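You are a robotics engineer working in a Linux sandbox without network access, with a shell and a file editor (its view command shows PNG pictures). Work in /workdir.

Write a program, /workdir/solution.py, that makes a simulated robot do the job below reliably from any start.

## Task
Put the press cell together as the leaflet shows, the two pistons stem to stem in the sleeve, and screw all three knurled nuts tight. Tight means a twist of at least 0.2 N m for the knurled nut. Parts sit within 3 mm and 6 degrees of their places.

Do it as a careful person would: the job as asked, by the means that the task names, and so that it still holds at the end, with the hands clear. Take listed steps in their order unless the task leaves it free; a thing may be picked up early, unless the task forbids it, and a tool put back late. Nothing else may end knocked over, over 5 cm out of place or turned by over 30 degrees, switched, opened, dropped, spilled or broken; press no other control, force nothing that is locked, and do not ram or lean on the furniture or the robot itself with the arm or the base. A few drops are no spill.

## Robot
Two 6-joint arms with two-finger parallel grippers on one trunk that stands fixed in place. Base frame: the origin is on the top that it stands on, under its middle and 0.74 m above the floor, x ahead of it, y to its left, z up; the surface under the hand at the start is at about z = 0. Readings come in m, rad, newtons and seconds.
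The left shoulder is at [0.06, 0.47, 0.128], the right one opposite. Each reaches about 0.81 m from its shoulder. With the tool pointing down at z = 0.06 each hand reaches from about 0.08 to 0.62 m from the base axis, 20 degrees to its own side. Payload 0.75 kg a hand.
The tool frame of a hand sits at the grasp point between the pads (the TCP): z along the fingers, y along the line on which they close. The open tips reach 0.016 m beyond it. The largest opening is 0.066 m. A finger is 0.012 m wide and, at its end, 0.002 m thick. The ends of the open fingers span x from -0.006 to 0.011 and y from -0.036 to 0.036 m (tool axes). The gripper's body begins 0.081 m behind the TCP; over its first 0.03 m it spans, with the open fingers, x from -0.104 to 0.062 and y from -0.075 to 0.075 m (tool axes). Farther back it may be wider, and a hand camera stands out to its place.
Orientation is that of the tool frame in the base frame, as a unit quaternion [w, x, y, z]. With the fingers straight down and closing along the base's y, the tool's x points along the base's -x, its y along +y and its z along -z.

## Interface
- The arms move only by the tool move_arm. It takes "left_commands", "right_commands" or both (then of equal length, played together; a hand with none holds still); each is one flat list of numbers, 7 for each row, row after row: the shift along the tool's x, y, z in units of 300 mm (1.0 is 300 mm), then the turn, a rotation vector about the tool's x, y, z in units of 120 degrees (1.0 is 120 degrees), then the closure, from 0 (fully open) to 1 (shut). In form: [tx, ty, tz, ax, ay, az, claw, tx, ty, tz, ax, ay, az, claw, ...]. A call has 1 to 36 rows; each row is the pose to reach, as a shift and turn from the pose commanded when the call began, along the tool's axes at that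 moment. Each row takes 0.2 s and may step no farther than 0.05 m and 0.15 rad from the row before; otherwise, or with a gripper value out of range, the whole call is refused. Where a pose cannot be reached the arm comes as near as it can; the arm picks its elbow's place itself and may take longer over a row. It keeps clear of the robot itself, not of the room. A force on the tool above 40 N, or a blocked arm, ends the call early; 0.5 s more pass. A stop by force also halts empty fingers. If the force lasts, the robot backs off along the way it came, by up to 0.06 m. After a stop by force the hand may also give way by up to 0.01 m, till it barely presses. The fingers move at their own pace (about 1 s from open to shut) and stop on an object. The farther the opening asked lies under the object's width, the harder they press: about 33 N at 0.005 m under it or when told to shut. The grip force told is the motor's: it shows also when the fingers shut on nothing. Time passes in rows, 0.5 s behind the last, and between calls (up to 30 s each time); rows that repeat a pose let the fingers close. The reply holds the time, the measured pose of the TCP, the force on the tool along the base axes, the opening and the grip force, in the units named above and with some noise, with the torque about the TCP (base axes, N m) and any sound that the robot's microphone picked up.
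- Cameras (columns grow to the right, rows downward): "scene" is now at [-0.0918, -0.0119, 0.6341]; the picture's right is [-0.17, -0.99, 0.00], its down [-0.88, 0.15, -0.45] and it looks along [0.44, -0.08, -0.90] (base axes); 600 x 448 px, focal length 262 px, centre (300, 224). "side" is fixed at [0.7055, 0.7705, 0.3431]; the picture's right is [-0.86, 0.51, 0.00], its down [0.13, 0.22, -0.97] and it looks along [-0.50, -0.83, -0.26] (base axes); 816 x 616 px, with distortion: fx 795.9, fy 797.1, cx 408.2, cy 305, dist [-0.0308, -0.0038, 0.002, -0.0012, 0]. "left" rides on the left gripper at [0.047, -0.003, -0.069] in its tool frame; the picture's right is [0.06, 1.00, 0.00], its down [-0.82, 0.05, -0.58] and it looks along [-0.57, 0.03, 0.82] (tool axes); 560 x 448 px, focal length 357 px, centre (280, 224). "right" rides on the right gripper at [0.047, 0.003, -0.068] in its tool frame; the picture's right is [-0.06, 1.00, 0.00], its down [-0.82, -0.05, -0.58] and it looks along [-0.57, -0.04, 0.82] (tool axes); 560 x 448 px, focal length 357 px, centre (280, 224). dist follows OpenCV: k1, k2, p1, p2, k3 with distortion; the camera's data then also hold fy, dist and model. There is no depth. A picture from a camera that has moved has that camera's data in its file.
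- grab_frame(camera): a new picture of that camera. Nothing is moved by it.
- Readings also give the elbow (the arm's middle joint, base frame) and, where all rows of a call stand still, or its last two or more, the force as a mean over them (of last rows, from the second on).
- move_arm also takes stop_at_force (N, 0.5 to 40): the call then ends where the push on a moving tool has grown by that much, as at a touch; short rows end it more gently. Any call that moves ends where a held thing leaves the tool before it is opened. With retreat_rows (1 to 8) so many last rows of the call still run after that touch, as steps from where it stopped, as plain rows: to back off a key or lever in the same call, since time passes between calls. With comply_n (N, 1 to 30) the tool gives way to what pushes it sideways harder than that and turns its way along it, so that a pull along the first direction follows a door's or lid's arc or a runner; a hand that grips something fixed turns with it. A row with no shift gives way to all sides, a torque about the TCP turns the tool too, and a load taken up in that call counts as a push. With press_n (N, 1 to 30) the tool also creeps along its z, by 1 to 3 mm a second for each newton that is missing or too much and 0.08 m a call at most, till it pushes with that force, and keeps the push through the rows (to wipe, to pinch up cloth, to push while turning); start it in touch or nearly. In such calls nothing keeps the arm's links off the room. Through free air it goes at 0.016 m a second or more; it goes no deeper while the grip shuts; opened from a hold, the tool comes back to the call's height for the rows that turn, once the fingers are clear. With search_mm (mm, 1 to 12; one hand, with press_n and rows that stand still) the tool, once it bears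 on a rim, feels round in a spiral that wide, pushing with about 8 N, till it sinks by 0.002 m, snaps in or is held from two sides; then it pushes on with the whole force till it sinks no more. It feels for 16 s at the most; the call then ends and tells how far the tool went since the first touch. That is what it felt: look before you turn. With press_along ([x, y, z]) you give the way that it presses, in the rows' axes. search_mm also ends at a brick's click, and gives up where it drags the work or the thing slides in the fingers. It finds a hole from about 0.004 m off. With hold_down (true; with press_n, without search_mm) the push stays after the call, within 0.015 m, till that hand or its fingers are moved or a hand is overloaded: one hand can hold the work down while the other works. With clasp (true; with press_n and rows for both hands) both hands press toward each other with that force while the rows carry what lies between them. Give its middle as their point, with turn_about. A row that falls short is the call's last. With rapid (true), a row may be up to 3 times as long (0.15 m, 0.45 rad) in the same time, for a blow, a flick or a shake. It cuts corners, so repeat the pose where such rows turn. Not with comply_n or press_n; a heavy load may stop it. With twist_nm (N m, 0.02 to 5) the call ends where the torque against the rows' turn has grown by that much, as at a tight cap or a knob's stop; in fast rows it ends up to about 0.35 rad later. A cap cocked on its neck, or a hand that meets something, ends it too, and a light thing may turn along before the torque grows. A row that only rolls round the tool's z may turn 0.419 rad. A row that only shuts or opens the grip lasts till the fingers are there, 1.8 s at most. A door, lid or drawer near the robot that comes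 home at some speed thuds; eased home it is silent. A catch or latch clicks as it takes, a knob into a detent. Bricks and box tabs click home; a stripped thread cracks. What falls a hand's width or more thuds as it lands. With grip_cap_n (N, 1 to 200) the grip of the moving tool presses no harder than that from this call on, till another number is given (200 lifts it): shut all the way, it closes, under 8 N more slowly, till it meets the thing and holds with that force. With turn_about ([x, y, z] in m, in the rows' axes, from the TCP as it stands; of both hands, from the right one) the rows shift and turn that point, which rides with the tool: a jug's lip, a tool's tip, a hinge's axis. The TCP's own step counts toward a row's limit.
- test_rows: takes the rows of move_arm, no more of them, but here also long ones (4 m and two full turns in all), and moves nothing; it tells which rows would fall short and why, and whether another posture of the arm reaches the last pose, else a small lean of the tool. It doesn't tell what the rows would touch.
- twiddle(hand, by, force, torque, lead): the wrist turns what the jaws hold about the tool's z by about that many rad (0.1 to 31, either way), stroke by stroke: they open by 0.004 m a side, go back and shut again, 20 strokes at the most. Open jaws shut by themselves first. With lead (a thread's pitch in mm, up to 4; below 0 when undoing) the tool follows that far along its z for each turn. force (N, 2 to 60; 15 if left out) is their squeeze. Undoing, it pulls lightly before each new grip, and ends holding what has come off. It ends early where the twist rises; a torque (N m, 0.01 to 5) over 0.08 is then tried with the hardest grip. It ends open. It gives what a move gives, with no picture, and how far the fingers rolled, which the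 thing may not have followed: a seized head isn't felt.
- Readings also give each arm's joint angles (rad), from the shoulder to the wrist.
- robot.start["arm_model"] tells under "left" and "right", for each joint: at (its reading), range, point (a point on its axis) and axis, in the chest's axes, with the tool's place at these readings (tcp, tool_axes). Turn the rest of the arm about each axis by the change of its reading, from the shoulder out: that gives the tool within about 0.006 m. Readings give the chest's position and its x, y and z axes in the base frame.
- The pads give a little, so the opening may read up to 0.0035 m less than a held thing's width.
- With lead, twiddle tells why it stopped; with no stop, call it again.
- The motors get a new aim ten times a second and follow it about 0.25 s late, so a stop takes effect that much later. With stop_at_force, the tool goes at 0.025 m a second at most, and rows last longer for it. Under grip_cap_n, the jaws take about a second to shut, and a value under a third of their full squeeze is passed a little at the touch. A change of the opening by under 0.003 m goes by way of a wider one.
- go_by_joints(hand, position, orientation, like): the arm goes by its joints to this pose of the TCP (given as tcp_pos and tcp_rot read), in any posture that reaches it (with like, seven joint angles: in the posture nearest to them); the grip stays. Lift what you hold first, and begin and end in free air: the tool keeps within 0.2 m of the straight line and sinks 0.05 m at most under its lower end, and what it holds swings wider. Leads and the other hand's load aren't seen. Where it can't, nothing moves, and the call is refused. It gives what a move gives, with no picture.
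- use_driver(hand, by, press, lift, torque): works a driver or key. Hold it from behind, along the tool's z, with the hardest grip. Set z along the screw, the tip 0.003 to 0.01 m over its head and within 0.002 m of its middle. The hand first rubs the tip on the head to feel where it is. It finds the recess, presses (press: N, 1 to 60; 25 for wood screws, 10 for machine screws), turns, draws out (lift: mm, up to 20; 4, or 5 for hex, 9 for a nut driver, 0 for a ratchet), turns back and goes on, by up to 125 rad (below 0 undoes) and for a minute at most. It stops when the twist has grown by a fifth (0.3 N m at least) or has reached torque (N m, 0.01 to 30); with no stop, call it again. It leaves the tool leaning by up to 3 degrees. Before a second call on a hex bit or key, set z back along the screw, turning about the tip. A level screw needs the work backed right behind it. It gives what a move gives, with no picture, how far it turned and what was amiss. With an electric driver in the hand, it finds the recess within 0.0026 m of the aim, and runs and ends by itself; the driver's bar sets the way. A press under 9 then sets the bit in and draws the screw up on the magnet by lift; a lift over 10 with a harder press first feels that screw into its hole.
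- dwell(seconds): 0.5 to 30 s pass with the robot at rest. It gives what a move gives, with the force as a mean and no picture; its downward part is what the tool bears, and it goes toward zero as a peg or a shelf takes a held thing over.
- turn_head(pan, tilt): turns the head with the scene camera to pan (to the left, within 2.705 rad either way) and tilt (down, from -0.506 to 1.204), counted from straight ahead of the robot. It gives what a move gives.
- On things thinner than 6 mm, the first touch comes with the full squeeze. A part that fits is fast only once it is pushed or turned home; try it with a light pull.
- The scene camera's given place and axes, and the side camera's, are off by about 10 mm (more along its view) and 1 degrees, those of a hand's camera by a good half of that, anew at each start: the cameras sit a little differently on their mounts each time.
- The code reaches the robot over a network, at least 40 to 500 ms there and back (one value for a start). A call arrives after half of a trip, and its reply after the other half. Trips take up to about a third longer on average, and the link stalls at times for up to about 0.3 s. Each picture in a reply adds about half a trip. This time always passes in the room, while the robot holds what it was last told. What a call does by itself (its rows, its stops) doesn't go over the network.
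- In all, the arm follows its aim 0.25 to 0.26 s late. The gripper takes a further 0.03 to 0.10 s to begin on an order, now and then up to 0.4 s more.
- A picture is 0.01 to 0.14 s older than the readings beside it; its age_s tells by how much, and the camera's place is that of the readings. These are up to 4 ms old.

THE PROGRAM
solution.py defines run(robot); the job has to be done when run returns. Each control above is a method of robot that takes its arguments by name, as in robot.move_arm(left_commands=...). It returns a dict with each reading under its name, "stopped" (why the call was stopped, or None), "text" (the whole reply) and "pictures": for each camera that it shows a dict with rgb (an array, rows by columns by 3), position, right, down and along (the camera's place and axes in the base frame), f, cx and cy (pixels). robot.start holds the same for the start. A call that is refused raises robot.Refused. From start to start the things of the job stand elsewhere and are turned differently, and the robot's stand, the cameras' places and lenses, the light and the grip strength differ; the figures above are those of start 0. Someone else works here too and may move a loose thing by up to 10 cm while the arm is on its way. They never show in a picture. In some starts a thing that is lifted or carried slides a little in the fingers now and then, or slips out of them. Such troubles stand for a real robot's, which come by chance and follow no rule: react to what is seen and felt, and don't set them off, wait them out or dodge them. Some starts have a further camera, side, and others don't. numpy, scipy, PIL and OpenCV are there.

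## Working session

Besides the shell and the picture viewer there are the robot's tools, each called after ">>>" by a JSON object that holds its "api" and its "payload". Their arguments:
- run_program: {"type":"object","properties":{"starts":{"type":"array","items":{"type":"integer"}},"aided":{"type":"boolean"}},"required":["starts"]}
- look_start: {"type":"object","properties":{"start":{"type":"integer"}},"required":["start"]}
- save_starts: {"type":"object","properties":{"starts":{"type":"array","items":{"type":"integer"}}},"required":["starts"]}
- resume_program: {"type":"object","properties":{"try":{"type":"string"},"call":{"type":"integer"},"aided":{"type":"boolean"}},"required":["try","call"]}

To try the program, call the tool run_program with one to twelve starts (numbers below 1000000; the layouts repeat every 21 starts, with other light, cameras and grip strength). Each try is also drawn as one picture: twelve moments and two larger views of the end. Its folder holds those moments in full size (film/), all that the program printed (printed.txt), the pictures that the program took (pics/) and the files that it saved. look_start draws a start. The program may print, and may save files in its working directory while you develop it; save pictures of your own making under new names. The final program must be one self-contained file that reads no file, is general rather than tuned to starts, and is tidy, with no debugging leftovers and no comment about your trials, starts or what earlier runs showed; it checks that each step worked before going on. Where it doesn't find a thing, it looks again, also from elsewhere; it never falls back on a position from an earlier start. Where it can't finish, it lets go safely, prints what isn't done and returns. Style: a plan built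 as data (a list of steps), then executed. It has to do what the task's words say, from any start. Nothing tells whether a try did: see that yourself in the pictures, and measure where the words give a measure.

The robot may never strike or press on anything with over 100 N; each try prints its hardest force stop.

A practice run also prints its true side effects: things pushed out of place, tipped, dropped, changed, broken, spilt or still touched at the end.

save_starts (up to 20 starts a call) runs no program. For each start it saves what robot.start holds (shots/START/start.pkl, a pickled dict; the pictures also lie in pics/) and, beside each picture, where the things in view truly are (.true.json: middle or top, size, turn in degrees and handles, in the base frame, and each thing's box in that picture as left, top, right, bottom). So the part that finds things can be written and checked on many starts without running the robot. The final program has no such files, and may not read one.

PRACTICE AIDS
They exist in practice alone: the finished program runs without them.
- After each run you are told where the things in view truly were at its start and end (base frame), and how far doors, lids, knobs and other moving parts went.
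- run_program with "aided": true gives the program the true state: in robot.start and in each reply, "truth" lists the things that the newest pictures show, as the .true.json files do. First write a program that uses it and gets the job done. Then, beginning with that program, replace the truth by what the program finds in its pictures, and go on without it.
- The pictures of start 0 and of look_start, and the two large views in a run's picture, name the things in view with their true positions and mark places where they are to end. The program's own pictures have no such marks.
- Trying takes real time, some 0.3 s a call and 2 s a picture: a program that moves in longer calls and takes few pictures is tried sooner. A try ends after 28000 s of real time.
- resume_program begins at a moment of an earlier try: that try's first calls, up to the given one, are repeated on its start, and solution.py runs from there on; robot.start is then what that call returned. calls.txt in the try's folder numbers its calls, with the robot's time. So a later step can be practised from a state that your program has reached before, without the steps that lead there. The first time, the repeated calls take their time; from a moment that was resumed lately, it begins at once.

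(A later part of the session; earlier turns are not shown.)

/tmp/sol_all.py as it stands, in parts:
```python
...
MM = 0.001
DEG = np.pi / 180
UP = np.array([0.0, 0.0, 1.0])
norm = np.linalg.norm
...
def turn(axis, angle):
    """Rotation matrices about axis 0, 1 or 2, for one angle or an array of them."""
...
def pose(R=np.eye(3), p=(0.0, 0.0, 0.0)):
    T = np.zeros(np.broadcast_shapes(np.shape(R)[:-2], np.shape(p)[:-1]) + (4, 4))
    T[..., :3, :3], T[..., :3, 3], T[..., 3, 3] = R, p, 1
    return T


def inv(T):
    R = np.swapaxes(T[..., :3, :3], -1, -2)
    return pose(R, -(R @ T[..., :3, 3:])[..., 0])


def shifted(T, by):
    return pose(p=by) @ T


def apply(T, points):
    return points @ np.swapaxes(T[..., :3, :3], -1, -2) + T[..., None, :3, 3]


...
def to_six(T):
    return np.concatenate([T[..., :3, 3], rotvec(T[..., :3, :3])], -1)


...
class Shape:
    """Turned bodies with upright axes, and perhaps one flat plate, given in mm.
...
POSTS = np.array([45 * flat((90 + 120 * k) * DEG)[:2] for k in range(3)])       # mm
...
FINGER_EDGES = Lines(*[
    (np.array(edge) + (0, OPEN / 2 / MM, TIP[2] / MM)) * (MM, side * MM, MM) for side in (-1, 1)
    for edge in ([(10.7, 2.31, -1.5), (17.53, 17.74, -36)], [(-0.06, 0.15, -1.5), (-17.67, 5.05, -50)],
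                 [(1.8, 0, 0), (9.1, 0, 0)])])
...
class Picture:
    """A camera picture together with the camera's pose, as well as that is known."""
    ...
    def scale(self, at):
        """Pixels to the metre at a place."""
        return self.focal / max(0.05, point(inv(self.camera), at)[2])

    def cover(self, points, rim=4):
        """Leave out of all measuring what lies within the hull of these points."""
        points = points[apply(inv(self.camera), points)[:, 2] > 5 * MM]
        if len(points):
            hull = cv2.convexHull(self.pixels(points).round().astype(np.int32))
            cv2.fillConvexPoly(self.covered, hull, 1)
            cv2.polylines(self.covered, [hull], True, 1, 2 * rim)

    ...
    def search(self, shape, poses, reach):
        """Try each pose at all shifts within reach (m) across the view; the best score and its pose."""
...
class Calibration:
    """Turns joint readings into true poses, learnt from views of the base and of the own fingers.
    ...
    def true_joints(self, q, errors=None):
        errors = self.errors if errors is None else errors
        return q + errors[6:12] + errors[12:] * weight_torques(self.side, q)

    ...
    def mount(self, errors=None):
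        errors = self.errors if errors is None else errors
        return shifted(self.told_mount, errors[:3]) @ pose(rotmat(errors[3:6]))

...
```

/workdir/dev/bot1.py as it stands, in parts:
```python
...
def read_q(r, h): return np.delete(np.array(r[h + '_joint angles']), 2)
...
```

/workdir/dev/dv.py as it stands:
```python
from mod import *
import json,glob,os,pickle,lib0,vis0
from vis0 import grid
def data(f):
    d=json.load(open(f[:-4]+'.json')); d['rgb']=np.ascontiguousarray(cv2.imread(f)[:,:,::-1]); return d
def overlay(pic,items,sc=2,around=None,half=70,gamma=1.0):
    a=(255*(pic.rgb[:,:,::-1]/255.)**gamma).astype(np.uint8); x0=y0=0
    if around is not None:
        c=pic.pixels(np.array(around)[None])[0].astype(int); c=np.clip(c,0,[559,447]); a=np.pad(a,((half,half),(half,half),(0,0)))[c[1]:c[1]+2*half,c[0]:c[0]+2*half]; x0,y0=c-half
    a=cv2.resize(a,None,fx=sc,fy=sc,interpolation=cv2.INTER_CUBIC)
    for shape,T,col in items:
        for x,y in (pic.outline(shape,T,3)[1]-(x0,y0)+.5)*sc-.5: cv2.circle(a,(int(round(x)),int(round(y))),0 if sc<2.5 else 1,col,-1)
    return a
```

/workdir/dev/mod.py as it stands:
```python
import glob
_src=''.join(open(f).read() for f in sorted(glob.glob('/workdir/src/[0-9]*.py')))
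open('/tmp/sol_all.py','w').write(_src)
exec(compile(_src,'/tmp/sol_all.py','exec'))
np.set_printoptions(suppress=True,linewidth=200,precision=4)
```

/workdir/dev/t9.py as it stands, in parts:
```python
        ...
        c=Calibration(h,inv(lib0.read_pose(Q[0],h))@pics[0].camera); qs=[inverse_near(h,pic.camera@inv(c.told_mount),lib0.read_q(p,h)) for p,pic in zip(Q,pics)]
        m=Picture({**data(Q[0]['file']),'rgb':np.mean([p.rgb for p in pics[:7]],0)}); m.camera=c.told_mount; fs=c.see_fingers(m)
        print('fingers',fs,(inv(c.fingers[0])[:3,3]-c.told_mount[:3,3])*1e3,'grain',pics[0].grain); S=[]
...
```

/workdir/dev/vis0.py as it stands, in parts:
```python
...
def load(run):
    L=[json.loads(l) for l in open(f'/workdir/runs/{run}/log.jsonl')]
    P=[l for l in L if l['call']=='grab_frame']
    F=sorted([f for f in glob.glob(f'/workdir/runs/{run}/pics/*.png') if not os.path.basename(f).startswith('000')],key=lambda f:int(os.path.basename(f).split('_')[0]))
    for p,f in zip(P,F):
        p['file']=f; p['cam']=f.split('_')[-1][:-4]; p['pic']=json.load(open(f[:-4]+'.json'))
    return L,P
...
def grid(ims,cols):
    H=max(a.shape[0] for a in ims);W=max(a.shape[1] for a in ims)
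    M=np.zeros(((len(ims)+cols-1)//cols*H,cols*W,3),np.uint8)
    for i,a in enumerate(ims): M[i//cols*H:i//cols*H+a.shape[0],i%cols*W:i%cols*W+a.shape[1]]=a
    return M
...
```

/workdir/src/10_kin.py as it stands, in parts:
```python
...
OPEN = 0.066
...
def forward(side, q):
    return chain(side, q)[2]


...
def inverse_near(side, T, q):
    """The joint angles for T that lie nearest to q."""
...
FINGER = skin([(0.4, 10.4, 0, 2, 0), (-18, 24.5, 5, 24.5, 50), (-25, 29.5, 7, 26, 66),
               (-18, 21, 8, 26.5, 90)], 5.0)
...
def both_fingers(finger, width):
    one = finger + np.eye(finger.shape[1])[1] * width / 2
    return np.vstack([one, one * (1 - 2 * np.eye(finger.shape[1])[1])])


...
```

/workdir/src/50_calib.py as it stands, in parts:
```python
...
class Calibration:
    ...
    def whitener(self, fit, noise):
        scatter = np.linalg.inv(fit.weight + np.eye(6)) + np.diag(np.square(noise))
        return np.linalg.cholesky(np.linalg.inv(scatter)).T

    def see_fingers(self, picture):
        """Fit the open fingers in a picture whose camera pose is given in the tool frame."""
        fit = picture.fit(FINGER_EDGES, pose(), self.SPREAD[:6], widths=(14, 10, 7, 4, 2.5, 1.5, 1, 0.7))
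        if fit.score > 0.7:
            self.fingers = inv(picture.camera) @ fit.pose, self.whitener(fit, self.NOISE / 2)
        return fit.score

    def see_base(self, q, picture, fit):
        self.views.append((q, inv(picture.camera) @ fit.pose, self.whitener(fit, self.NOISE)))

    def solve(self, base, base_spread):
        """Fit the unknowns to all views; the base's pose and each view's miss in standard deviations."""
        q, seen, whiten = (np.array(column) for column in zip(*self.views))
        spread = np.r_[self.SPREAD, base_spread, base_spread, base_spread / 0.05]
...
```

View /workdir/start0/pics/000_side.png

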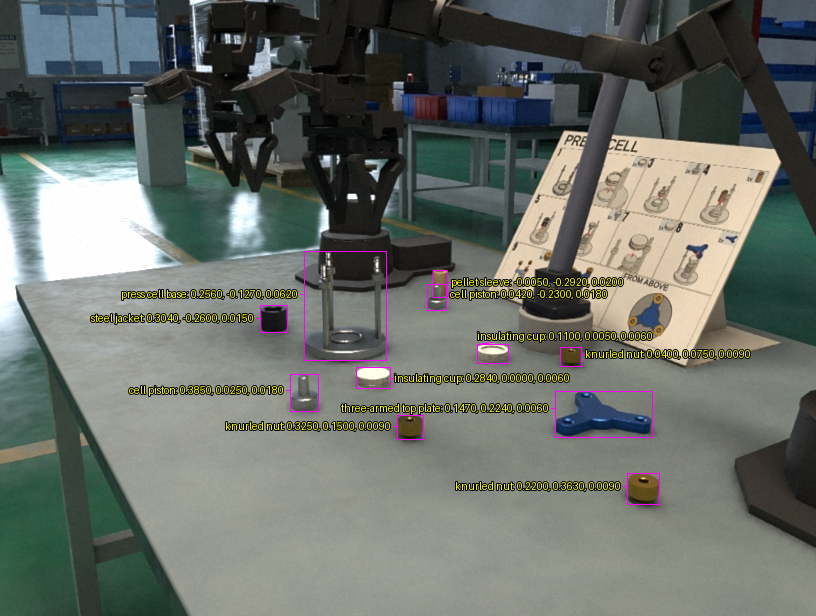

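```bash
cd /workdir/dev && cat mont.py zoom.py e2.py e3.py; sed -n 60,140p vis0.py; ls ../runs ../runs/006_start0 ../runs/006_start0/pics | head -120; ls ../v | head -80
```

```text
#!/usr/bin/env python3
import sys,cv2,numpy as np,os
out,cols,scale=sys.argv[1],int(sys.argv[2]),float(sys.argv[3]); fs=sys.argv[4:]
crop=os.environ.get('CROP'); g=float(os.environ.get('GAMMA',1))
ims=[]
for f in fs:
    a=cv2.imread(f)
    if crop: x0,y0,x1,y1=map(int,crop.split(',')); a=a[y0:y1,x0:x1]
    if g!=1: a=(255*(a/255.)**g).astype(np.uint8)
    a=cv2.resize(a,None,fx=scale,fy=scale,interpolation=cv2.INTER_CUBIC if scale>1 else cv2.INTER_AREA)
    cv2.putText(a,os.path.basename(f)[:-4],(3,14),0,0.5,(0,255,255),1); ims.append(a)
H=max(a.shape[0] for a in ims);W=max(a.shape[1] for a in ims)
rows=(len(ims)+cols-1)//cols; M=np.zeros((rows*H,cols*W,3),np.uint8)
for i,a in enumerate(ims): M[i//cols*H:i//cols*H+a.shape[0],i%cols*W:i%cols*W+a.shape[1]]=a
cv2.imwrite(out,M)
#!/usr/bin/env python3
# zoom.py out scale file:x0,y0,x1,y1 ...   (with pixel ticks)
import sys,cv2,numpy as np,os
out,sc=sys.argv[1],float(sys.argv[2]); g=float(os.environ.get('GAMMA',1)); ims=[]
for s in sys.argv[3:]:
    f,c=s.split(':'); x0,y0,x1,y1=map(int,c.split(','))
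    a=cv2.imread(f)[y0:y1,x0:x1]; a=(255*(a/255.)**g).astype(np.uint8)
    a=cv2.resize(a,None,fx=sc,fy=sc,interpolation=cv2.INTER_CUBIC)
    for x in range(-(-x0//20)*20,x1,20):
        X=int((x-x0+.5)*sc); cv2.line(a,(X,0),(X,8),(0,255,255)); cv2.putText(a,str(x),(X-12,20),0,0.4,(0,255,255))
        for y in range(-(-y0//20)*20,y1,20): cv2.circle(a,(X,int((y-y0+.5)*sc)),1,(0,0,255),-1)
    for y in range(-(-y0//20)*20,y1,20):
        Y=int((y-y0+.5)*sc); cv2.putText(a,str(y),(0,Y+4),0,0.4,(0,255,255))
    ims.append(a)
H=max(a.shape[0] for a in ims)
cv2.imwrite(out,np.hstack([np.pad(a,((0,H-a.shape[0]),(0,4),(0,0))) for a in ims]))
def run(robot):
    b = Bot(robot)
    c = robot.start['pictures']['side']; r, d, a = [np.array(c[k]) for k in ('right', 'down', 'along')]
    u, _, v = np.linalg.svd(np.array([r, d, a]).T); r, d, a = (u @ v).T
    b.jump('left', aim([0.45, 0.35, 0.25], 0))
    b.jump('right', aim([0.30, -0.35, 0.25], 0.4))
    m = np.array(c['position']) + 0.36 * a
    for x, z, off in ((a, d, 0.08), (r, d, 0.08), (r, d, 0.0), (-a, d, 0.0), (-a, d, 0.08), (r, d, 0.08), (a, d, 0.08), (d, -a, 0.0)):
        T = pose(np.array([x, np.cross(z, x), z]).T, m + z * off + [0, 0, 0.006])
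        b.move('left', T, T, T, claw=0.7); b.pic('side')
    b.move('left', aim([0.35, 0.3, 0.2], -0.5), claw=0)
    for h, name, p, top in (('left', 'nut', (0.325, 0.15), 0.018), ('left', 'plate', (0.147, 0.224), 0.04), ('left', 'piston', (0.385, 0.025), 0.036), ('left', 'cup', (0.11, 0.005), 0.012),
                            ('right', 'jacket', (0.304, -0.26), 0.03), ('right', 'sleeve', (-0.005, -0.292), 0.04), ('right', 'piston', (0.042, -0.23), 0.036)):
        if name == 'jacket': b.move('left', aim([0.3, 0.3, 0.2], -0.5))
        p = np.array([*p, 0]); w = p - shoulder(h); az = np.arctan2(w[1], w[0])
        b.move(h, aim(p + [0, 0, 0.2], az - (0.9 if name == 'cup' else 0) * -1))
        views = [(0.06, 0, 0), (0.02, 0, 0), (0.0, 0.5, 0), (0.025, -0.5, 0)]
        if name == 'cup': views = [(0.06, 0, 1.2), (0.02, 0, 1.2), (0.02, -0.5, 1.2)]
        if name == 'jacket': views = [(0.06, 0, -0.8), (0.02, 0, -0.8), (0.0, 0.5, -0.8), (0.025, -0.5, -0.8)]
        if name == 'sleeve' or (name == 'piston' and h == 'right'): views = [(0.06, 0, 0), (0.02, 0, 0), (0.0, 0, 0)]
        if name == 'piston' and h == 'left': views = [(0.06, 0, 0.5), (0.02, 0, 0.5), (0.0, 0.5, 0.5), (0.0, 0.8, 0.5)]
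        for dz, lean, yaw in views:
            T = aim(p + [0, 0, top + dz + 0.012], az + yaw, lean)
            b.move(h, T, T); b.pic(h, name)
        b.move(h, aim(p + [0, 0, 0.2], az + yaw))
def run(robot):
    b = Bot(robot); th = {t['name']: t for t in robot.start['truth']}
    B = np.array(th['press cell base']['centre']); lf = th.get('leaflet', dict(centre=[-0.17, -0.043, 0], yaw=89))
    LF = pose(turn(2, lf['yaw'] * DEG), [*lf['centre'][:2], 0]) @ pose(p=[0, -0.0965, 0])
    rng = np.random.default_rng(int(abs(B[0]) * 1e4)); balls = np.vstack([HAND_BALLS, both_fingers(FINGER_BALLS, OPEN)])
    PARK = np.array([0.2, -0.6, 1.7, 0, 1.7, 0])
    for h in SIDE: b.jump(h, read_q(robot.start, h))
    def room(h): return Room(h, [(B[0], B[1], 0.058, 0, 0.128)], LF, b.cmd['left' if h == 'right' else 'right'])
    for h in SIDE: b.follow(h, room(h).way(b.cmd[h], PARK, balls))
    for h in SIDE:
        R = room(h); Q = []
        while len(Q) < 22:
            z = turn(2, rng.uniform(0, 6.28)) @ turn(1, rng.uniform(0, 1.1)) @ -UP
            x = np.cross(z, rng.normal(size=3)); x /= norm(x)
            T = pose(np.array([x, np.cross(z, x), z]).T, B - z * rng.uniform(0.17, 0.27)) @ pose(turn(1, 0.42)) @ pose(p=[-0.047, 0, 0.068])
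            q = inverse(h, T, rng.choice([1, -1]))
            if joint_room(q) > 0.12 and abs(q[3]) < 2 and abs(q[4]) > 0.2 and R.link_gap(q) > 0.02 and R.ball_gap(T, balls, 0.03) > 0.02: Q.append(q)
        k = 0
        while Q:
            q = Q.pop(int(np.argmin([norm(q - b.cmd[h]) for q in Q])))
            w = R.way(b.cmd[h], q, balls)
            if w is None: print('no way'); continue
            b.follow(h, w); b.pic(h, 'base'); k += 1
            if k in (1, 12):
                for c in (0.3, 0.55, 0):
                    b.claw[h] = c; b.play(h, [q]); b.pic(h, 'claw')
        if h == 'right':
            for sg in (1, -1):
                for i in range(8): b.play(h, [b.cmd[h] + sg * 0.004], 'step'); b.pic(h, 'step')
            for i in range(4): b.call('dwell', 'creep', seconds=2); b.pic(h, 'creep')
        b.follow(h, R.way(b.cmd[h], PARK, balls))
        P,D,I,u,n,L=[a[ok] for a in (P,D,I,u,n,L)]
        off,st=peaks(v,u,n,int(2.5*s+1.5))
        for it in range(4):
            C=xf(T,P); cur=((v.px(C)-u)*n).sum(1); e=off-cur[:,None]
            w=st*np.exp(-e*e/(2*s*s)); W=w.sum(1); r=(w*e).sum(1)/(W+1e-9); wt=W/(W+0.3)*np.minimum(1,L*step/3)
            G=np.c_[n*v.f/C[:,2:],-(n*C[:,:2]).sum(1)*v.f/C[:,2]**2]; J=np.c_[G,np.cross(C,G)]
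            H=J.T@(J*wt[:,None]); d=np.linalg.solve(H+np.diag([1e4]*3+[1e2]*3)*s*s,J.T@(wt*r))
            T=pose(rotm(d[3:]),d[:3])@T
    return (T,dict(P=P,I=I,r=r,wt=wt,G=G,J=J,H=H,W=W)) if ret else T
def draw(v,items,sc=2,crop=None):
    a=cv2.resize(np.ascontiguousarray(v.rgb[:,:,::-1]),None,fx=sc,fy=sc,interpolation=cv2.INTER_CUBIC)
    for tubes,T,col in items:
        P,D,I=edges(tubes,inv(T)[:3,3],0.0015)
        for x,y in (v.px(xf(T,P))+.5)*sc-.5:
            if abs(x)+abs(y)<1e4: cv2.circle(a,(int(round(x)),int(round(y))),0 if sc<2 else 1,col,-1)
    if crop: a=a[int(crop[1]*sc):int(crop[3]*sc),int(crop[0]*sc):int(crop[2]*sc)]
    return a
def shift_search(v,tubes,T,R=40):
    P,D,I=edges(tubes,inv(T)[:3,3],0.003); u,n,L=normals(v,T,P,D)
    g=cv2.GaussianBlur(v.img,(0,0),1.0); gx=cv2.Sobel(g,-1,1,0)/8; gy=cv2.Sobel(g,-1,0,1)/8
    A=(gx*gx-gy*gy).mean(2);B=(2*gx*gy).mean(2);M=np.hypot(A,B)+9; A/=M;B/=M
    if v.mask is not None: A[v.mask]=0;B[v.mask]=0
    A=np.pad(cv2.GaussianBlur(A,(0,0),1.5),2*R);B=np.pad(cv2.GaussianBlur(B,(0,0),1.5),2*R); S=0
    for (x,y),(a,b) in zip(np.round(u).astype(int),n):
        if -R<=x<v.img.shape[1]+R and -R<=y<v.img.shape[0]+R: S=S+A[y+R:y+3*R+1,x+R:x+3*R+1]*(a*a-b*b)+B[y+R:y+3*R+1,x+R:x+3*R+1]*2*a*b
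    y,x=np.unravel_index(S.argmax(),S.shape); c=xf(T,P).mean(0); c2=np.r_[(v.px(c)+[x-R,y-R]-v.c)/v.f,1]
    w=np.cross(c/np.linalg.norm(c),c2/np.linalg.norm(c2))
    return pose(rotm(w),[0,0,0])@T
def base_tubes(R=45,ph=0,zd=12,zr=15,ri=20.5,ro=24,zc0=93,zc1=101,rc=7.5):
    t=[(0,0,0,55,0,zd),(0,0,ri,ro,zd,zr)]
    for k in range(3):
        x,y=R*np.cos(ph+k*2*np.pi/3),R*np.sin(ph+k*2*np.pi/3)
        t+=[(x,y,0,4,zd,zc0),(x,y,0,rc,zc0,zc1),(x,y,0,4,zc1,125)]
    return np.array(t)/1000
def grid(ims,cols):
    H=max(a.shape[0] for a in ims);W=max(a.shape[1] for a in ims)
    M=np.zeros(((len(ims)+cols-1)//cols*H,cols*W,3),np.uint8)
    for i,a in enumerate(ims): M[i//cols*H:i//cols*H+a.shape[0],i%cols*W:i%cols*W+a.shape[1]]=a
    return M
def finger_mask(v):
    g=cv2.GaussianBlur(v.rgb.max(2),(0,0),1.5)<62
    n,lab=cv2.connectedComponents(cv2.morphologyEx(g.astype(np.uint8),cv2.MORPH_OPEN,np.ones((15,15))))
    m=np.isin(lab,[l for l in np.unique(lab[-1]) if l>0])
    return cv2.dilate(m.astype(np.uint8),np.ones((15,15)))>0
def shape_fit(views,Ts,make,x,free,iters=8,sig=(2,1.2,0.8)):
    x=dict(x)
    for it in range(iters):
        tb=make(**x); dT=[(make(**{**x,k:x[k]+1e-3})-tb)/1e-3 for k in free]; H=0;b=0;rs=[]
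        for i,v in enumerate(views):
            Ts[i],o=fit(v,tb,Ts[i],sig=(4,2.5,2.5) if it<iters//3 else sig,ret=True,step=0.001)
            k=o['I']//10; j=o['I']%10; rad=o['P'][:,:2]-tb[k,:2]; rad/=np.linalg.norm(rad,axis=1,keepdims=True); S=[]
            for d in dT:
                dr=np.where((j==2)|(j==3),d[k,2],d[k,3]); dz=np.where((j==0)|(j==2),d[k,4],d[k,5])
                S.append((np.c_[d[k,:2]+rad*dr[:,None],dz]@Ts[i][:3,:3].T*o['G']).sum(1))
            S=np.array(S).T; w=o['wt'][:,None]; S=S-o['J']@np.linalg.solve(o['H'],o['J'].T@(S*w))
            H=H+S.T@(S*w); b=b+S.T@(o['wt']*o['r']); rs.append(np.sqrt((o['wt']*o['r']**2).sum()/o['wt'].sum()))
        d=np.linalg.solve(H+np.eye(len(free))*1,b)
        for k,e in zip(free,d): x[k]+=e*1.3
    print({k:round(float(v),2) for k,v in x.items()},np.round(rs,2))
    return x
def base2(R=45,zd=12,zr=15,ri=20.5,ro=24,zc0=96,zc1=104,rc=8,rp=4,rt=4,zt=125,rd=55):
    t=[(0,0,0,rd,0,zd),(0,0,ri,ro,zd,zr)]
    for k in range(3):
        x,y=R*np.cos(np.pi/2+k*2*np.pi/3),R*np.sin(np.pi/2+k*2*np.pi/3)
        t+=[(x,y,0,rp,zd,zc0),(x,y,0,rc,zc0,zc1),(x,y,0,rt,zc1,zt)]
    return np.array(t)/1000
../runs:
003_start7
004_start0
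005_start0
006_start0
007_start0
007_start14
007_start2
008_start0
009_start0

../runs/006_start0:
calls.txt
film
film.png
log.jsonl
pics
printed.txt
solution.py

../runs/006_start0/pics:
000_left.json
000_left.png
000_right.json
000_right.png
000_scene.json
000_scene.png
000_side.json
000_side.png
005_side.json
005_side.png
007_side.json
007_side.png
010_side.json
010_side.png
012_side.json
012_side.png
015_side.json
015_side.png
017_side.json
017_side.png
020_side.json
020_side.png
022_side.json
022_side.png
027_left.json
027_left.png
029_left.json
029_left.png
032_left.json
032_left.png
034_left.json
034_left.png
039_left.json
039_left.png
041_left.json
041_left.png
043_left.json
043_left.png
046_left.json
046_left.png
051_left.json
051_left.png
053_left.json
053_left.png
055_left.json
055_left.png
057_left.json
057_left.png
062_left.json
062_left.png
065_left.json
065_left.png
067_left.json
067_left.png
073_right.json
073_right.png
075_right.json
075_right.png
078_right.json
078_right.png
080_right.json
080_right.png
085_right.json
085_right.png
087_right.json
087_right.png
089_right.json
089_right.png
094_right.json
094_right.png
096_right.json
096_right.png
098_right.json
098_right.png
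a.png
b.png
m0.png
m1.png
```

```bash
cd /workdir && python3 - <<'E'
s=open('src/50_calib.py').read()
a=s.index("    def see_fingers"); b=s.index("    def see_base")
s=s[:a]+'''    def see_fingers(self, picture):
        """Find the open fingers in a picture of the hand's camera."""
        tool = pose(turn(1, np.pi))
        picture.camera = tool @ self.told_mount
        starts = [picture.search(FINGER_EDGES, [shifted(tool, dz * MM * UP)], 18 * MM)[1]
                  for dz in range(-20, 21, 5)]
        fit = max((picture.fit(FINGER_EDGES, tool, self.SPREAD[:6], widths=(7, 4, 2.5, 1.5, 1, 0.7),
                               start=start) for start in starts), key=lambda fit: fit.score)
        if fit.score > 0.7:
            self.fingers = inv(picture.camera) @ fit.pose, self.whitener(fit, self.NOISE / 2)
        return fit.score

'''+s[b:]
open('src/50_calib.py','w').write(s)
E
cd dev && python3 t9.py
```

```text
fingers 0.9922235449333516 [-3.23  2.12 -6.53] grain 0.6673988342285156
007_start0 left [-3.65  2.4  -6.52] [-0.63 -0.38  0.63  0.55  0.83 -0.17 -2.24  0.56  0.24  0.   -0.01 -0.04 -0.04 -0.02 -0.01] 4.1s
   [2.8 3.  2.8 2.5 2.4 2.  2.3 1.4 3.9 2.5 3.  3.9 4.1 4.3 3.6 2.6 3.  2.6 2.5 2.8 2.8 3.5]
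   [0.79 0.85 0.83 0.74 0.77 0.8  0.79 0.81 0.83 0.86 0.84 0.81 0.83 0.79 0.79 0.86 0.84 0.84 0.86 0.77 0.81 0.83]
fingers 0.9948549094787779 [-1.68 -4.21  7.63] grain 0.47621612548828124
007_start0 right [-2.16 -3.37  7.87] [ 0.72 -0.12  0.15  0.12 -0.17 -0.02  0.02 -0.5  -1.46  0.    0.01  0.01 -0.1  -0.09 -0.04] 4.3s
   [1.1 1.  1.  2.1 2.  3.6 1.7 2.2 3.1 2.1 1.7 3.  3.1 1.9 2.2 2.2 2.2 1.5 2.1 1.9 2.2 2.6]
   [0.78 0.83 0.83 0.82 0.83 0.81 0.8  0.84 0.77 0.72 0.8  0.78 0.79 0.77 0.82 0.82 0.78 0.76 0.84 0.81 0.8  0.75]
fingers 0.9944466265493894 [ -1.3    0.09 -10.82] grain 0.5360504150390625
007_start2 left [ -1.14   0.03 -11.12] [-0.15  0.03 -0.33  0.18  0.27  0.1   2.26 -2.46 -2.03 -0.    0.01 -0.05 -0.19  0.25 -0.05] 4.9s
   [ 1.7  3.9  2.8  2.   2.5  3.2  3.   2.9  2.6  4.7  3.6  3.4  3.5  3.4  3.9  3.3  3.2 28.1  3.8  3.8  2.7  6.5]
   [0.8  0.83 0.8  0.8  0.77 0.78 0.77 0.78 0.8  0.85 0.82 0.8  0.81 0.8  0.81 0.85 0.85 0.82 0.82 0.8  0.82 0.81]
fingers 0.990764338873288 [  2.4   -3.06 -10.12] grain 0.3546478271484375
007_start2 right [ 1.52 -2.96 -9.94] [-0.12  0.16 -0.79 -1.53 -0.49  0.96  3.84  0.66 -0.53 -0.   -0.   -0.2  -0.25 -0.   -0.03] 4.2s
   [15.9  2.8  2.4  2.3  1.6  1.5  2.   1.7  2.   2.1  0.9  2.5  3.   3.6  1.9  1.6  2.4  1.6  2.7  2.   2.1  1.7]
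   [0.65 0.83 0.84 0.86 0.88 0.85 0.85 0.91 0.84 0.83 0.88 0.89 0.86 0.85 0.85 0.86 0.86 0.88 0.87 0.84 0.8  0.84]
fingers 0.9106377363912054 [-3.94  5.43 -3.87] grain 0.3992431640625
007_start14 left [ -1.04   1.07 -13.98] [-0.25 -0.73  0.83 -1.07 -0.24  0.13  2.37  0.44  2.38  0.    0.01 -0.01 -0.04 -0.05  0.01] 3.9s
   [2.4 1.3 3.3 1.  1.4 2.1 2.4 1.2 1.1 3.1 1.  1.7 1.1 2.5 1.7 1.7 1.6 1.9 0.9 1.5 0.9 0.9]
   [0.81 0.79 0.8  0.85 0.86 0.85 0.81 0.84 0.85 0.83 0.87 0.83 0.83 0.84 0.84 0.78 0.79 0.77 0.81 0.87 0.82 0.8 ]
fingers 0.9913126306935188 [9.38 3.64 1.1 ] grain 0.38875579833984375
007_start14 right [9.22 3.52 1.08] [ 0.31 -0.02  0.27 -0.21  0.23  0.59  0.6  -0.87 -1.35  0.   -0.   -0.04 -0.3  -0.23 -0.08] 3.8s
   [3.  4.  4.  2.4 2.  3.9 2.9 3.8 3.6 4.  2.1 5.1 2.3 4.2 5.5 6.  5.  4.9 5.3 2.  6.9 6. ]
   [0.79 0.79 0.79 0.81 0.81 0.83 0.84 0.85 0.86 0.83 0.77 0.73 0.8  0.83 0.77 0.85 0.82 0.83 0.8  0.81 0.77 0.83]
```

```bash
cd /workdir/dev && cat > t10.py <<'E'
from dv import *
CAL=pickle.load(open('cal3.pkl','rb')); ims=[]
for run,h in (('007_start14','left'),('007_start0','left')):
    L,P=vis0.load(run)
    Q=[p for p in P if p['cam']==h and p['tag']=='base']; pics=[Picture(data(p['file'])) for p in Q]
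    c=Calibration(h,CAL[run,h][0]); c.errors=CAL[run,h][1]
    m=Picture({**data(Q[0]['file']),'rgb':np.mean([p.rgb for p in pics[:7]],0)}); fs=c.see_fingers(m)
    tool=m.camera@c.fingers[0]; t2=m.camera@inv(c.mount())
    ims.append(overlay(m,[(FINGER_EDGES,tool,(0,0,255)),(FINGER_EDGES,t2,(0,255,0))],sc=2,gamma=0.5)[300:])
    print(m.fit(FINGER_EDGES,t2,c.SPREAD[:6]).score)
cv2.imwrite('../v/a.png',grid(ims,1))
E
python3 t10.py
```

```text
0.8465890355910257
0.9925234012466028
```

View /workdir/v/a.png

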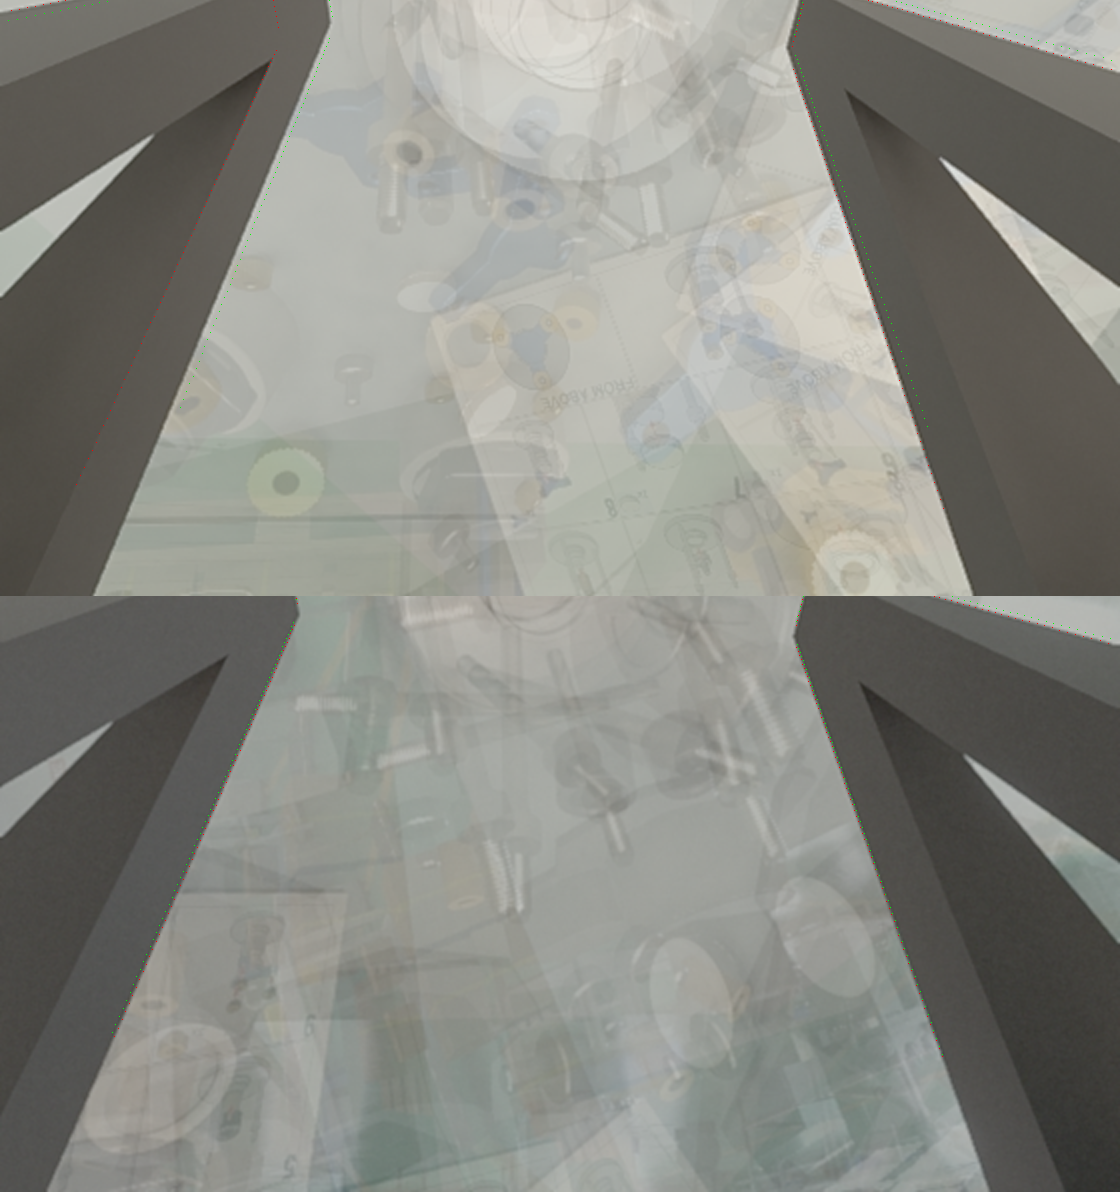

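```bash
cd /workdir && python3 - <<'E'
s=open('src/50_calib.py').read()
a=s.index("    def see_fingers"); b=s.index("    def see_base")
s=s[:a]+'''    def see_fingers(self, frames):
        """Find the open fingers, which stay dark and in place while the rest of the view changes."""
        mean = np.mean([frame['rgb'] for frame in frames], 0)
        bright = cv2.threshold((16 * np.sqrt(mean.mean(2))).astype(np.uint8), 0, 255, cv2.THRESH_OTSU)[1]
        picture, shadow = (Picture({**frames[0], 'rgb': rgb}) for rgb in (mean, np.dstack([bright] * 3)))
        tool = pose(turn(1, np.pi))
        picture.camera = shadow.camera = tool @ self.told_mount
        starts = [shadow.search(FINGER_EDGES, [shifted(tool, dz * MM * UP)], 18 * MM)[1]
                  for dz in range(-24, 25, 6)]
        rough = max((shadow.fit(FINGER_EDGES, tool, self.SPREAD[:6], widths=(10, 7, 4, 2.5, 1.5), start=start)
                     for start in starts), key=lambda fit: fit.score)
        fit = picture.fit(FINGER_EDGES, tool, self.SPREAD[:6], start=rough.pose)
        if fit.score > 0.8:
            self.fingers = inv(picture.camera) @ fit.pose, self.whitener(fit, self.NOISE / 2)
        return fit.score

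'''+s[b:]
open('src/50_calib.py','w').write(s)
s=open('dev/t9.py').read()
s=s.replace("m=Picture({**data(Q[0]['file']),'rgb':np.mean([p.rgb for p in pics[:7]],0)}); m.camera=c.told_mount; fs=c.see_fingers(m)","fs=c.see_fingers([data(p['file']) for p in Q[:5]])")
open('dev/t9.py','w').write(s)
E
cd dev && python3 t9.py | grep -v '^   \[0\.[6789][0-9]* 0' ; cd ../runs/006_start0/pics; ../../../dev/mont.py /workdir/v/a.png 4 0.7 029_left.png 032_left.png 034_left.png 041_left.png 043_left.png 053_left.png 055_left.png 057_left.png 065_left.png 067_left.png 075_right.png 078_right.png 080_right.png 089_right.png 087_right.png 098_right.png
```

```text
fingers 0.9918524795662915 [-3.23  2.11 -6.5 ] grain 0.6673988342285156
007_start0 left [-3.65  2.39 -6.5 ] [-0.63 -0.38  0.63  0.55  0.83 -0.17 -2.24  0.56  0.23 -0.   -0.01 -0.04 -0.04 -0.02 -0.01] 3.9s
   [2.8 3.  2.8 2.5 2.4 2.  2.3 1.4 3.9 2.5 3.  3.9 4.1 4.3 3.6 2.6 3.  2.6 2.5 2.8 2.8 3.5]
fingers 0.9943285612791133 [-1.68 -4.2   7.63] grain 0.47621612548828124
007_start0 right [-2.16 -3.36  7.88] [ 0.72 -0.12  0.15  0.12 -0.17 -0.02  0.02 -0.5  -1.46 -0.    0.01  0.01 -0.1  -0.08 -0.04] 3.7s
   [1.1 1.  1.  2.1 2.  3.6 1.7 2.2 3.1 2.1 1.7 3.  3.1 1.9 2.2 2.1 2.2 1.5 2.1 1.9 2.1 2.6]
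fingers 0.9940020211300423 [ -1.3    0.1  -10.81] grain 0.5360504150390625
007_start2 left [ -1.15   0.03 -11.11] [-0.15  0.03 -0.32  0.18  0.27  0.1   2.26 -2.46 -2.03 -0.    0.01 -0.05 -0.19  0.25 -0.05] 4.4s
   [ 1.7  3.9  2.9  2.   2.5  3.2  3.   2.9  2.6  4.7  3.6  3.4  3.5  3.4  3.9  3.3  3.2 28.1  3.8  3.8  2.7  6.5]
   [0.8  0.83 0.8  0.8  0.77 0.78 0.77 0.78 0.8  0.85 0.82 0.8  0.82 0.8  0.81 0.85 0.85 0.82 0.81 0.8  0.82 0.81]
fingers 0.9906817224260104 [  2.41  -3.06 -10.13] grain 0.3546478271484375
007_start2 right [ 1.52 -2.96 -9.94] [-0.12  0.16 -0.79 -1.53 -0.49  0.96  3.84  0.66 -0.53 -0.   -0.   -0.2  -0.25 -0.   -0.03] 4.1s
   [15.8  2.8  2.3  2.3  1.7  1.5  2.1  1.7  2.   2.1  0.9  2.5  3.   3.6  1.9  1.6  2.4  1.6  2.7  2.   2.1  1.6]
fingers 0.9932209678812678 [ -0.8    0.23 -14.48] grain 0.3992431640625
007_start14 left [ -0.85   0.04 -14.48] [-0.27 -0.07 -0.04 -1.07 -0.15  0.09  2.37  0.44  1.27  0.    0.01 -0.01 -0.12 -0.12 -0.01] 4.0s
   [2.1 1.5 2.6 0.8 1.6 1.8 2.2 1.  1.1 2.8 0.8 2.  1.3 2.6 1.4 1.4 1.2 1.6 0.8 1.5 1.4 0.5]
fingers 0.99190280199338 [9.38 3.63 1.08] grain 0.38875579833984375
007_start14 right [9.23 3.51 1.07] [ 0.31 -0.01  0.27 -0.21  0.23  0.59  0.6  -0.87 -1.35 -0.   -0.   -0.04 -0.31 -0.23 -0.08] 4.0s
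   [3.  4.  4.  2.4 2.  4.  2.9 3.8 3.6 4.  2.1 5.2 2.3 4.3 5.4 6.  5.  4.9 5.3 2.  6.9 6. ]
```

View /workdir/v/a.png

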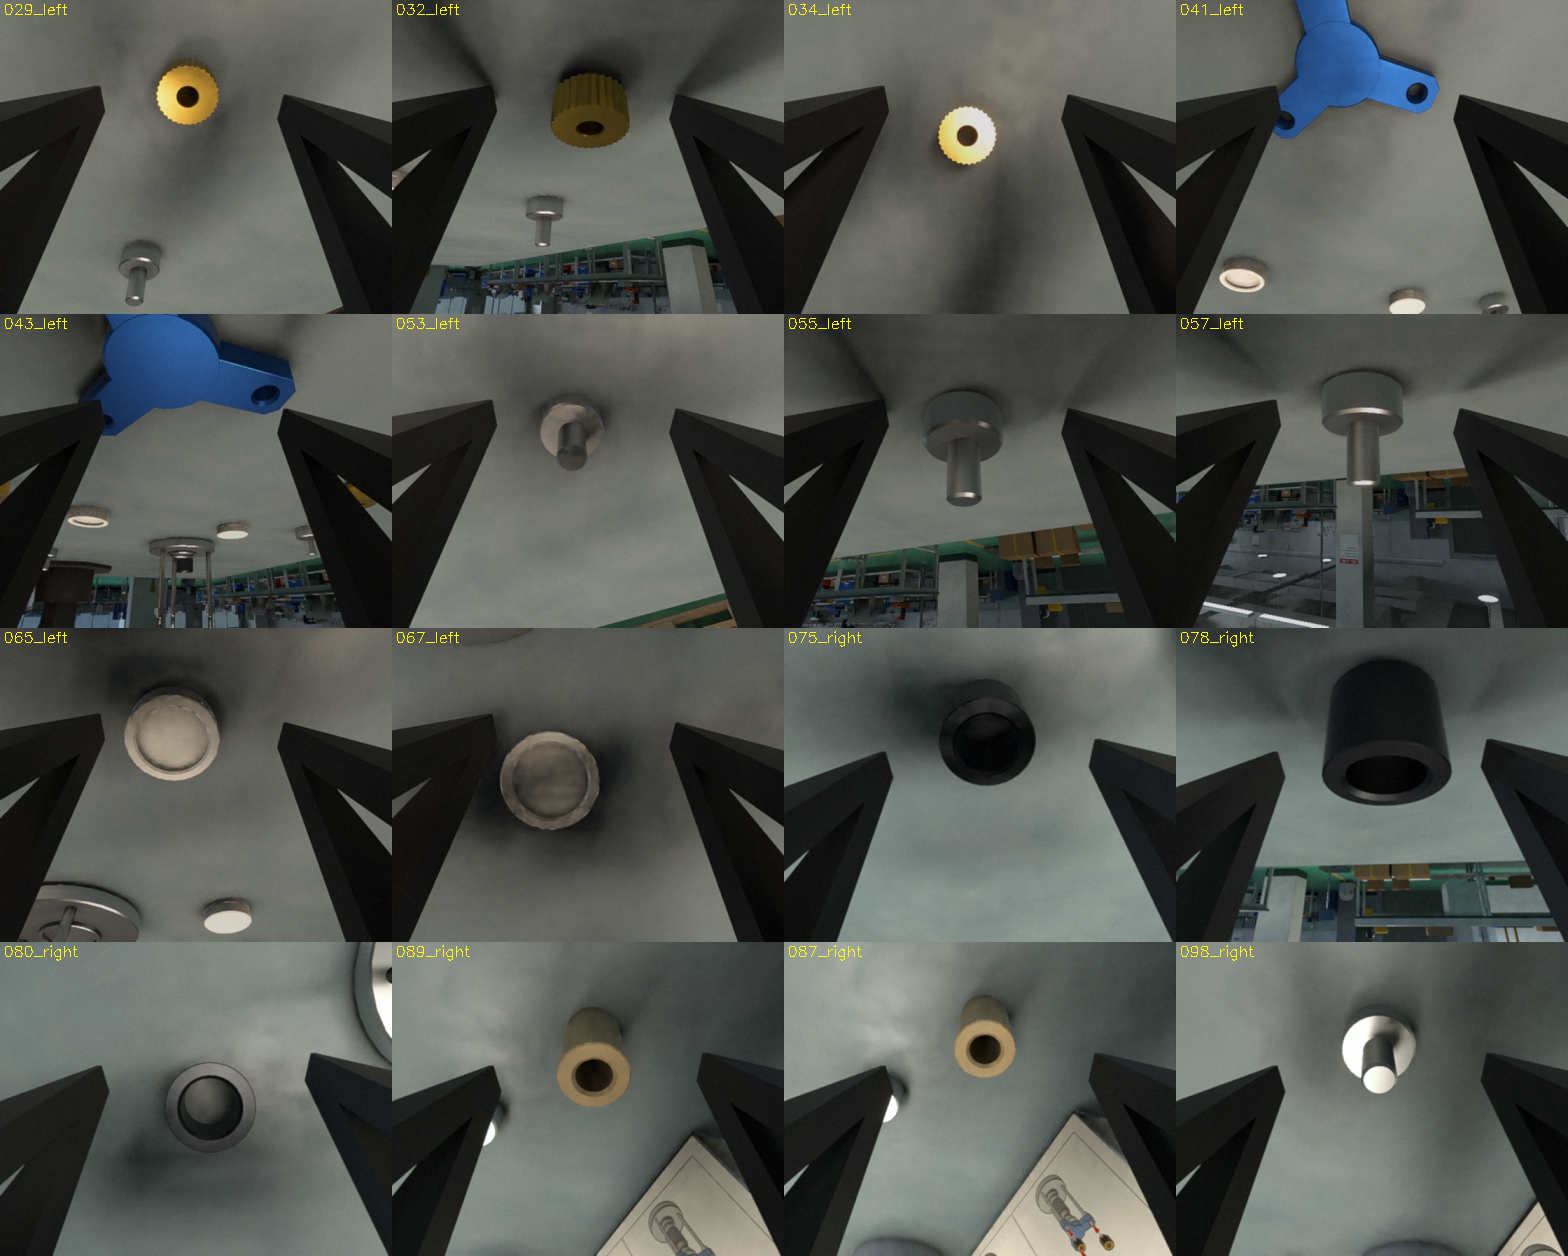

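```bash
cd /workdir/dev && cat > t11.py <<'E'
from dv import *
import sys
CAL=pickle.load(open('cal3.pkl','rb'))
L,P=vis0.load('006_start0'); TR=json.load(open('../shots/0/pics/000_scene.true.json')) if os.path.exists('../shots/0/pics/000_scene.true.json') else None
def views(tag):
    out=[]
    for p in P:
        if p['tag']!=tag: continue
        h=p['cam']; c=Calibration(h,CAL['007_start0',h][0]); c.errors=CAL['007_start0',h][1]
        pic=Picture(data(p['file'])); q=inverse_near(h,pic.camera@inv(c.told_mount),lib0.read_q(p,h)); T=forward(h,c.true_joints(q)); pic.camera=T@c.mount()
        for f in np.split(both_fingers(FINGER,OPEN),2): pic.cover(apply(T,f))
        t=min([t for t in p['truth'] if tag in t['name']],key=lambda t:norm(np.array(t['centre'])-T[:3,3]))
        out.append((pic,pose(turn(2,t.get('yaw',0)*DEG),[*t['centre'][:2],0])))
    return out
def tube(ri,ro,h,ci,co): return [(ri+ci,0),(ro-co,0),(ro,co),(ro,h-co),(ro-co,h),(ri+ci,h),(ri,h-ci),(ri,ci),(ri+ci,0)]
def plate(rh=22,w=11,end=56,ch=4,ri=5.5,ci=1,h=12):
    o=[]
    for k in range(3):
        R=turn(2,(90+120*k)*DEG)[:2,:2]; a0=np.arcsin(w/rh)
        pts=[(rh*np.cos(a0),-w),(end-ch,-w),(end,-w+ch),(end,w-ch),(end-ch,w)]+[(rh*np.cos(a),rh*np.sin(a)) for a in np.linspace(a0,120*DEG-a0,6)[:-1]]
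        o+=[R@p for p in pts]
    return Shape([(x,y,[(ri+ci,h),(ri,h-ci),(ri,0)]) for x,y in POSTS]+[(0,0,[(0.001,0),(0.001,h)])],o)
M={'nut':(lambda ro=12.3,ri=4.3,h=18,z0=4:Shape([(0,0,[(ri,0),(8,0),(8,z0),(ro,z0),(ro,h),(ri,h),(ri,0)])])),
 'piston':(lambda r=15,hh=14,rs=6,h=36,c=1:Shape([(0,0,[(0,0),(r-c,0),(r,c),(r,hh-c),(r-c,hh),(rs,hh),(rs,h-c),(rs-c,h),(0,h)])])),
 'cup':(lambda r=20,h=12,ri=15.5,ci=1,zf=7,c=0.8:Shape([(0,0,[(0,0),(r-c,0),(r,c),(r,h-c),(r-c,h),(ri+ci,h),(ri,h-ci),(ri,zf),(0,zf)])])),
 'jacket':(lambda ri=12.5,ro=19,h=30,ci=1,co=.8:Shape([(0,0,tube(ri,ro,h,ci,co))])),
 'sleeve':(lambda ri=6.5,ro=12,h=40,ci=1,co=.8:Shape([(0,0,tube(ri,ro,h,ci,co))])),'plate':plate}
if __name__=='__main__':
    ims=[]
    for tag in sys.argv[1:]:
        S=M[tag]()
        for pic,T in views(tag)[:4]:
            f=pic.fit(S,T,[.003,.003,.001,.003,.003,.1],widths=(4,2.5,1.5,1,.7)); print(tag,to_six(inv(T)@f.pose)*1e3,round(f.score,2))
            sc=pic.scale(T[:3,3]+UP*S.height/2); half=int(np.hypot(S.radius,S.height/2)*sc*1.1)
            ims.append(overlay(pic,[(S,f.pose,(0,0,255))],sc=225/half,around=T[:3,3]+UP*S.height/2,half=half,gamma=.6))
    cv2.imwrite('../v/a.png',grid(ims,4))
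E
python3 t11.py nut piston jacket cup
```

```text
nut [ 2.5713  2.1272 -0.0753  0.2438  0.6004 -9.9434] 0.17
nut [ 1.4383  1.65   -0.3968  0.4357  0.2246  0.5702] 0.28
nut [ 0.2943  2.0349 -1.5815 -1.5275  0.6321  3.2819] 0.35
nut [  1.7738   1.5602   0.6204   1.1698  -0.0747 -86.5949] 0.28
piston [  0.4305   2.8805   1.292    2.0959   3.5235 -62.778 ] 0.75
piston [ 0.0557  3.4822  2.0679  0.4045  3.9761 -2.2509] 0.73
piston [ -0.9093   5.4902   0.9902   3.5896   1.0873 -37.3649] 0.77
piston [-1.3953  5.7412 -0.4481  3.2405  0.2548 29.5507] 0.75
jacket [ -0.8174  -2.5635   1.2411  -0.1552   0.0025 -58.5838] 0.48
jacket [-0.189  -1.0654  0.2613  0.8098  0.4318  5.5625] 0.32
jacket [   0.7428   -2.037     0.7091    1.691    -5.4507 -113.5243] 0.29
jacket [ -1.396   -0.4996  -0.257    1.4464  -1.4395 -18.8588] 0.33
cup [  0.6427   0.8008   0.1352   0.7406   2.1867 -61.5339] 0.38
cup [ 0.887   2.0316  2.4708 -0.2947 -2.2549 88.1519] 0.46
cup [  0.255    0.7895   0.6537   1.0685   0.8177 -39.5569] 0.19
```

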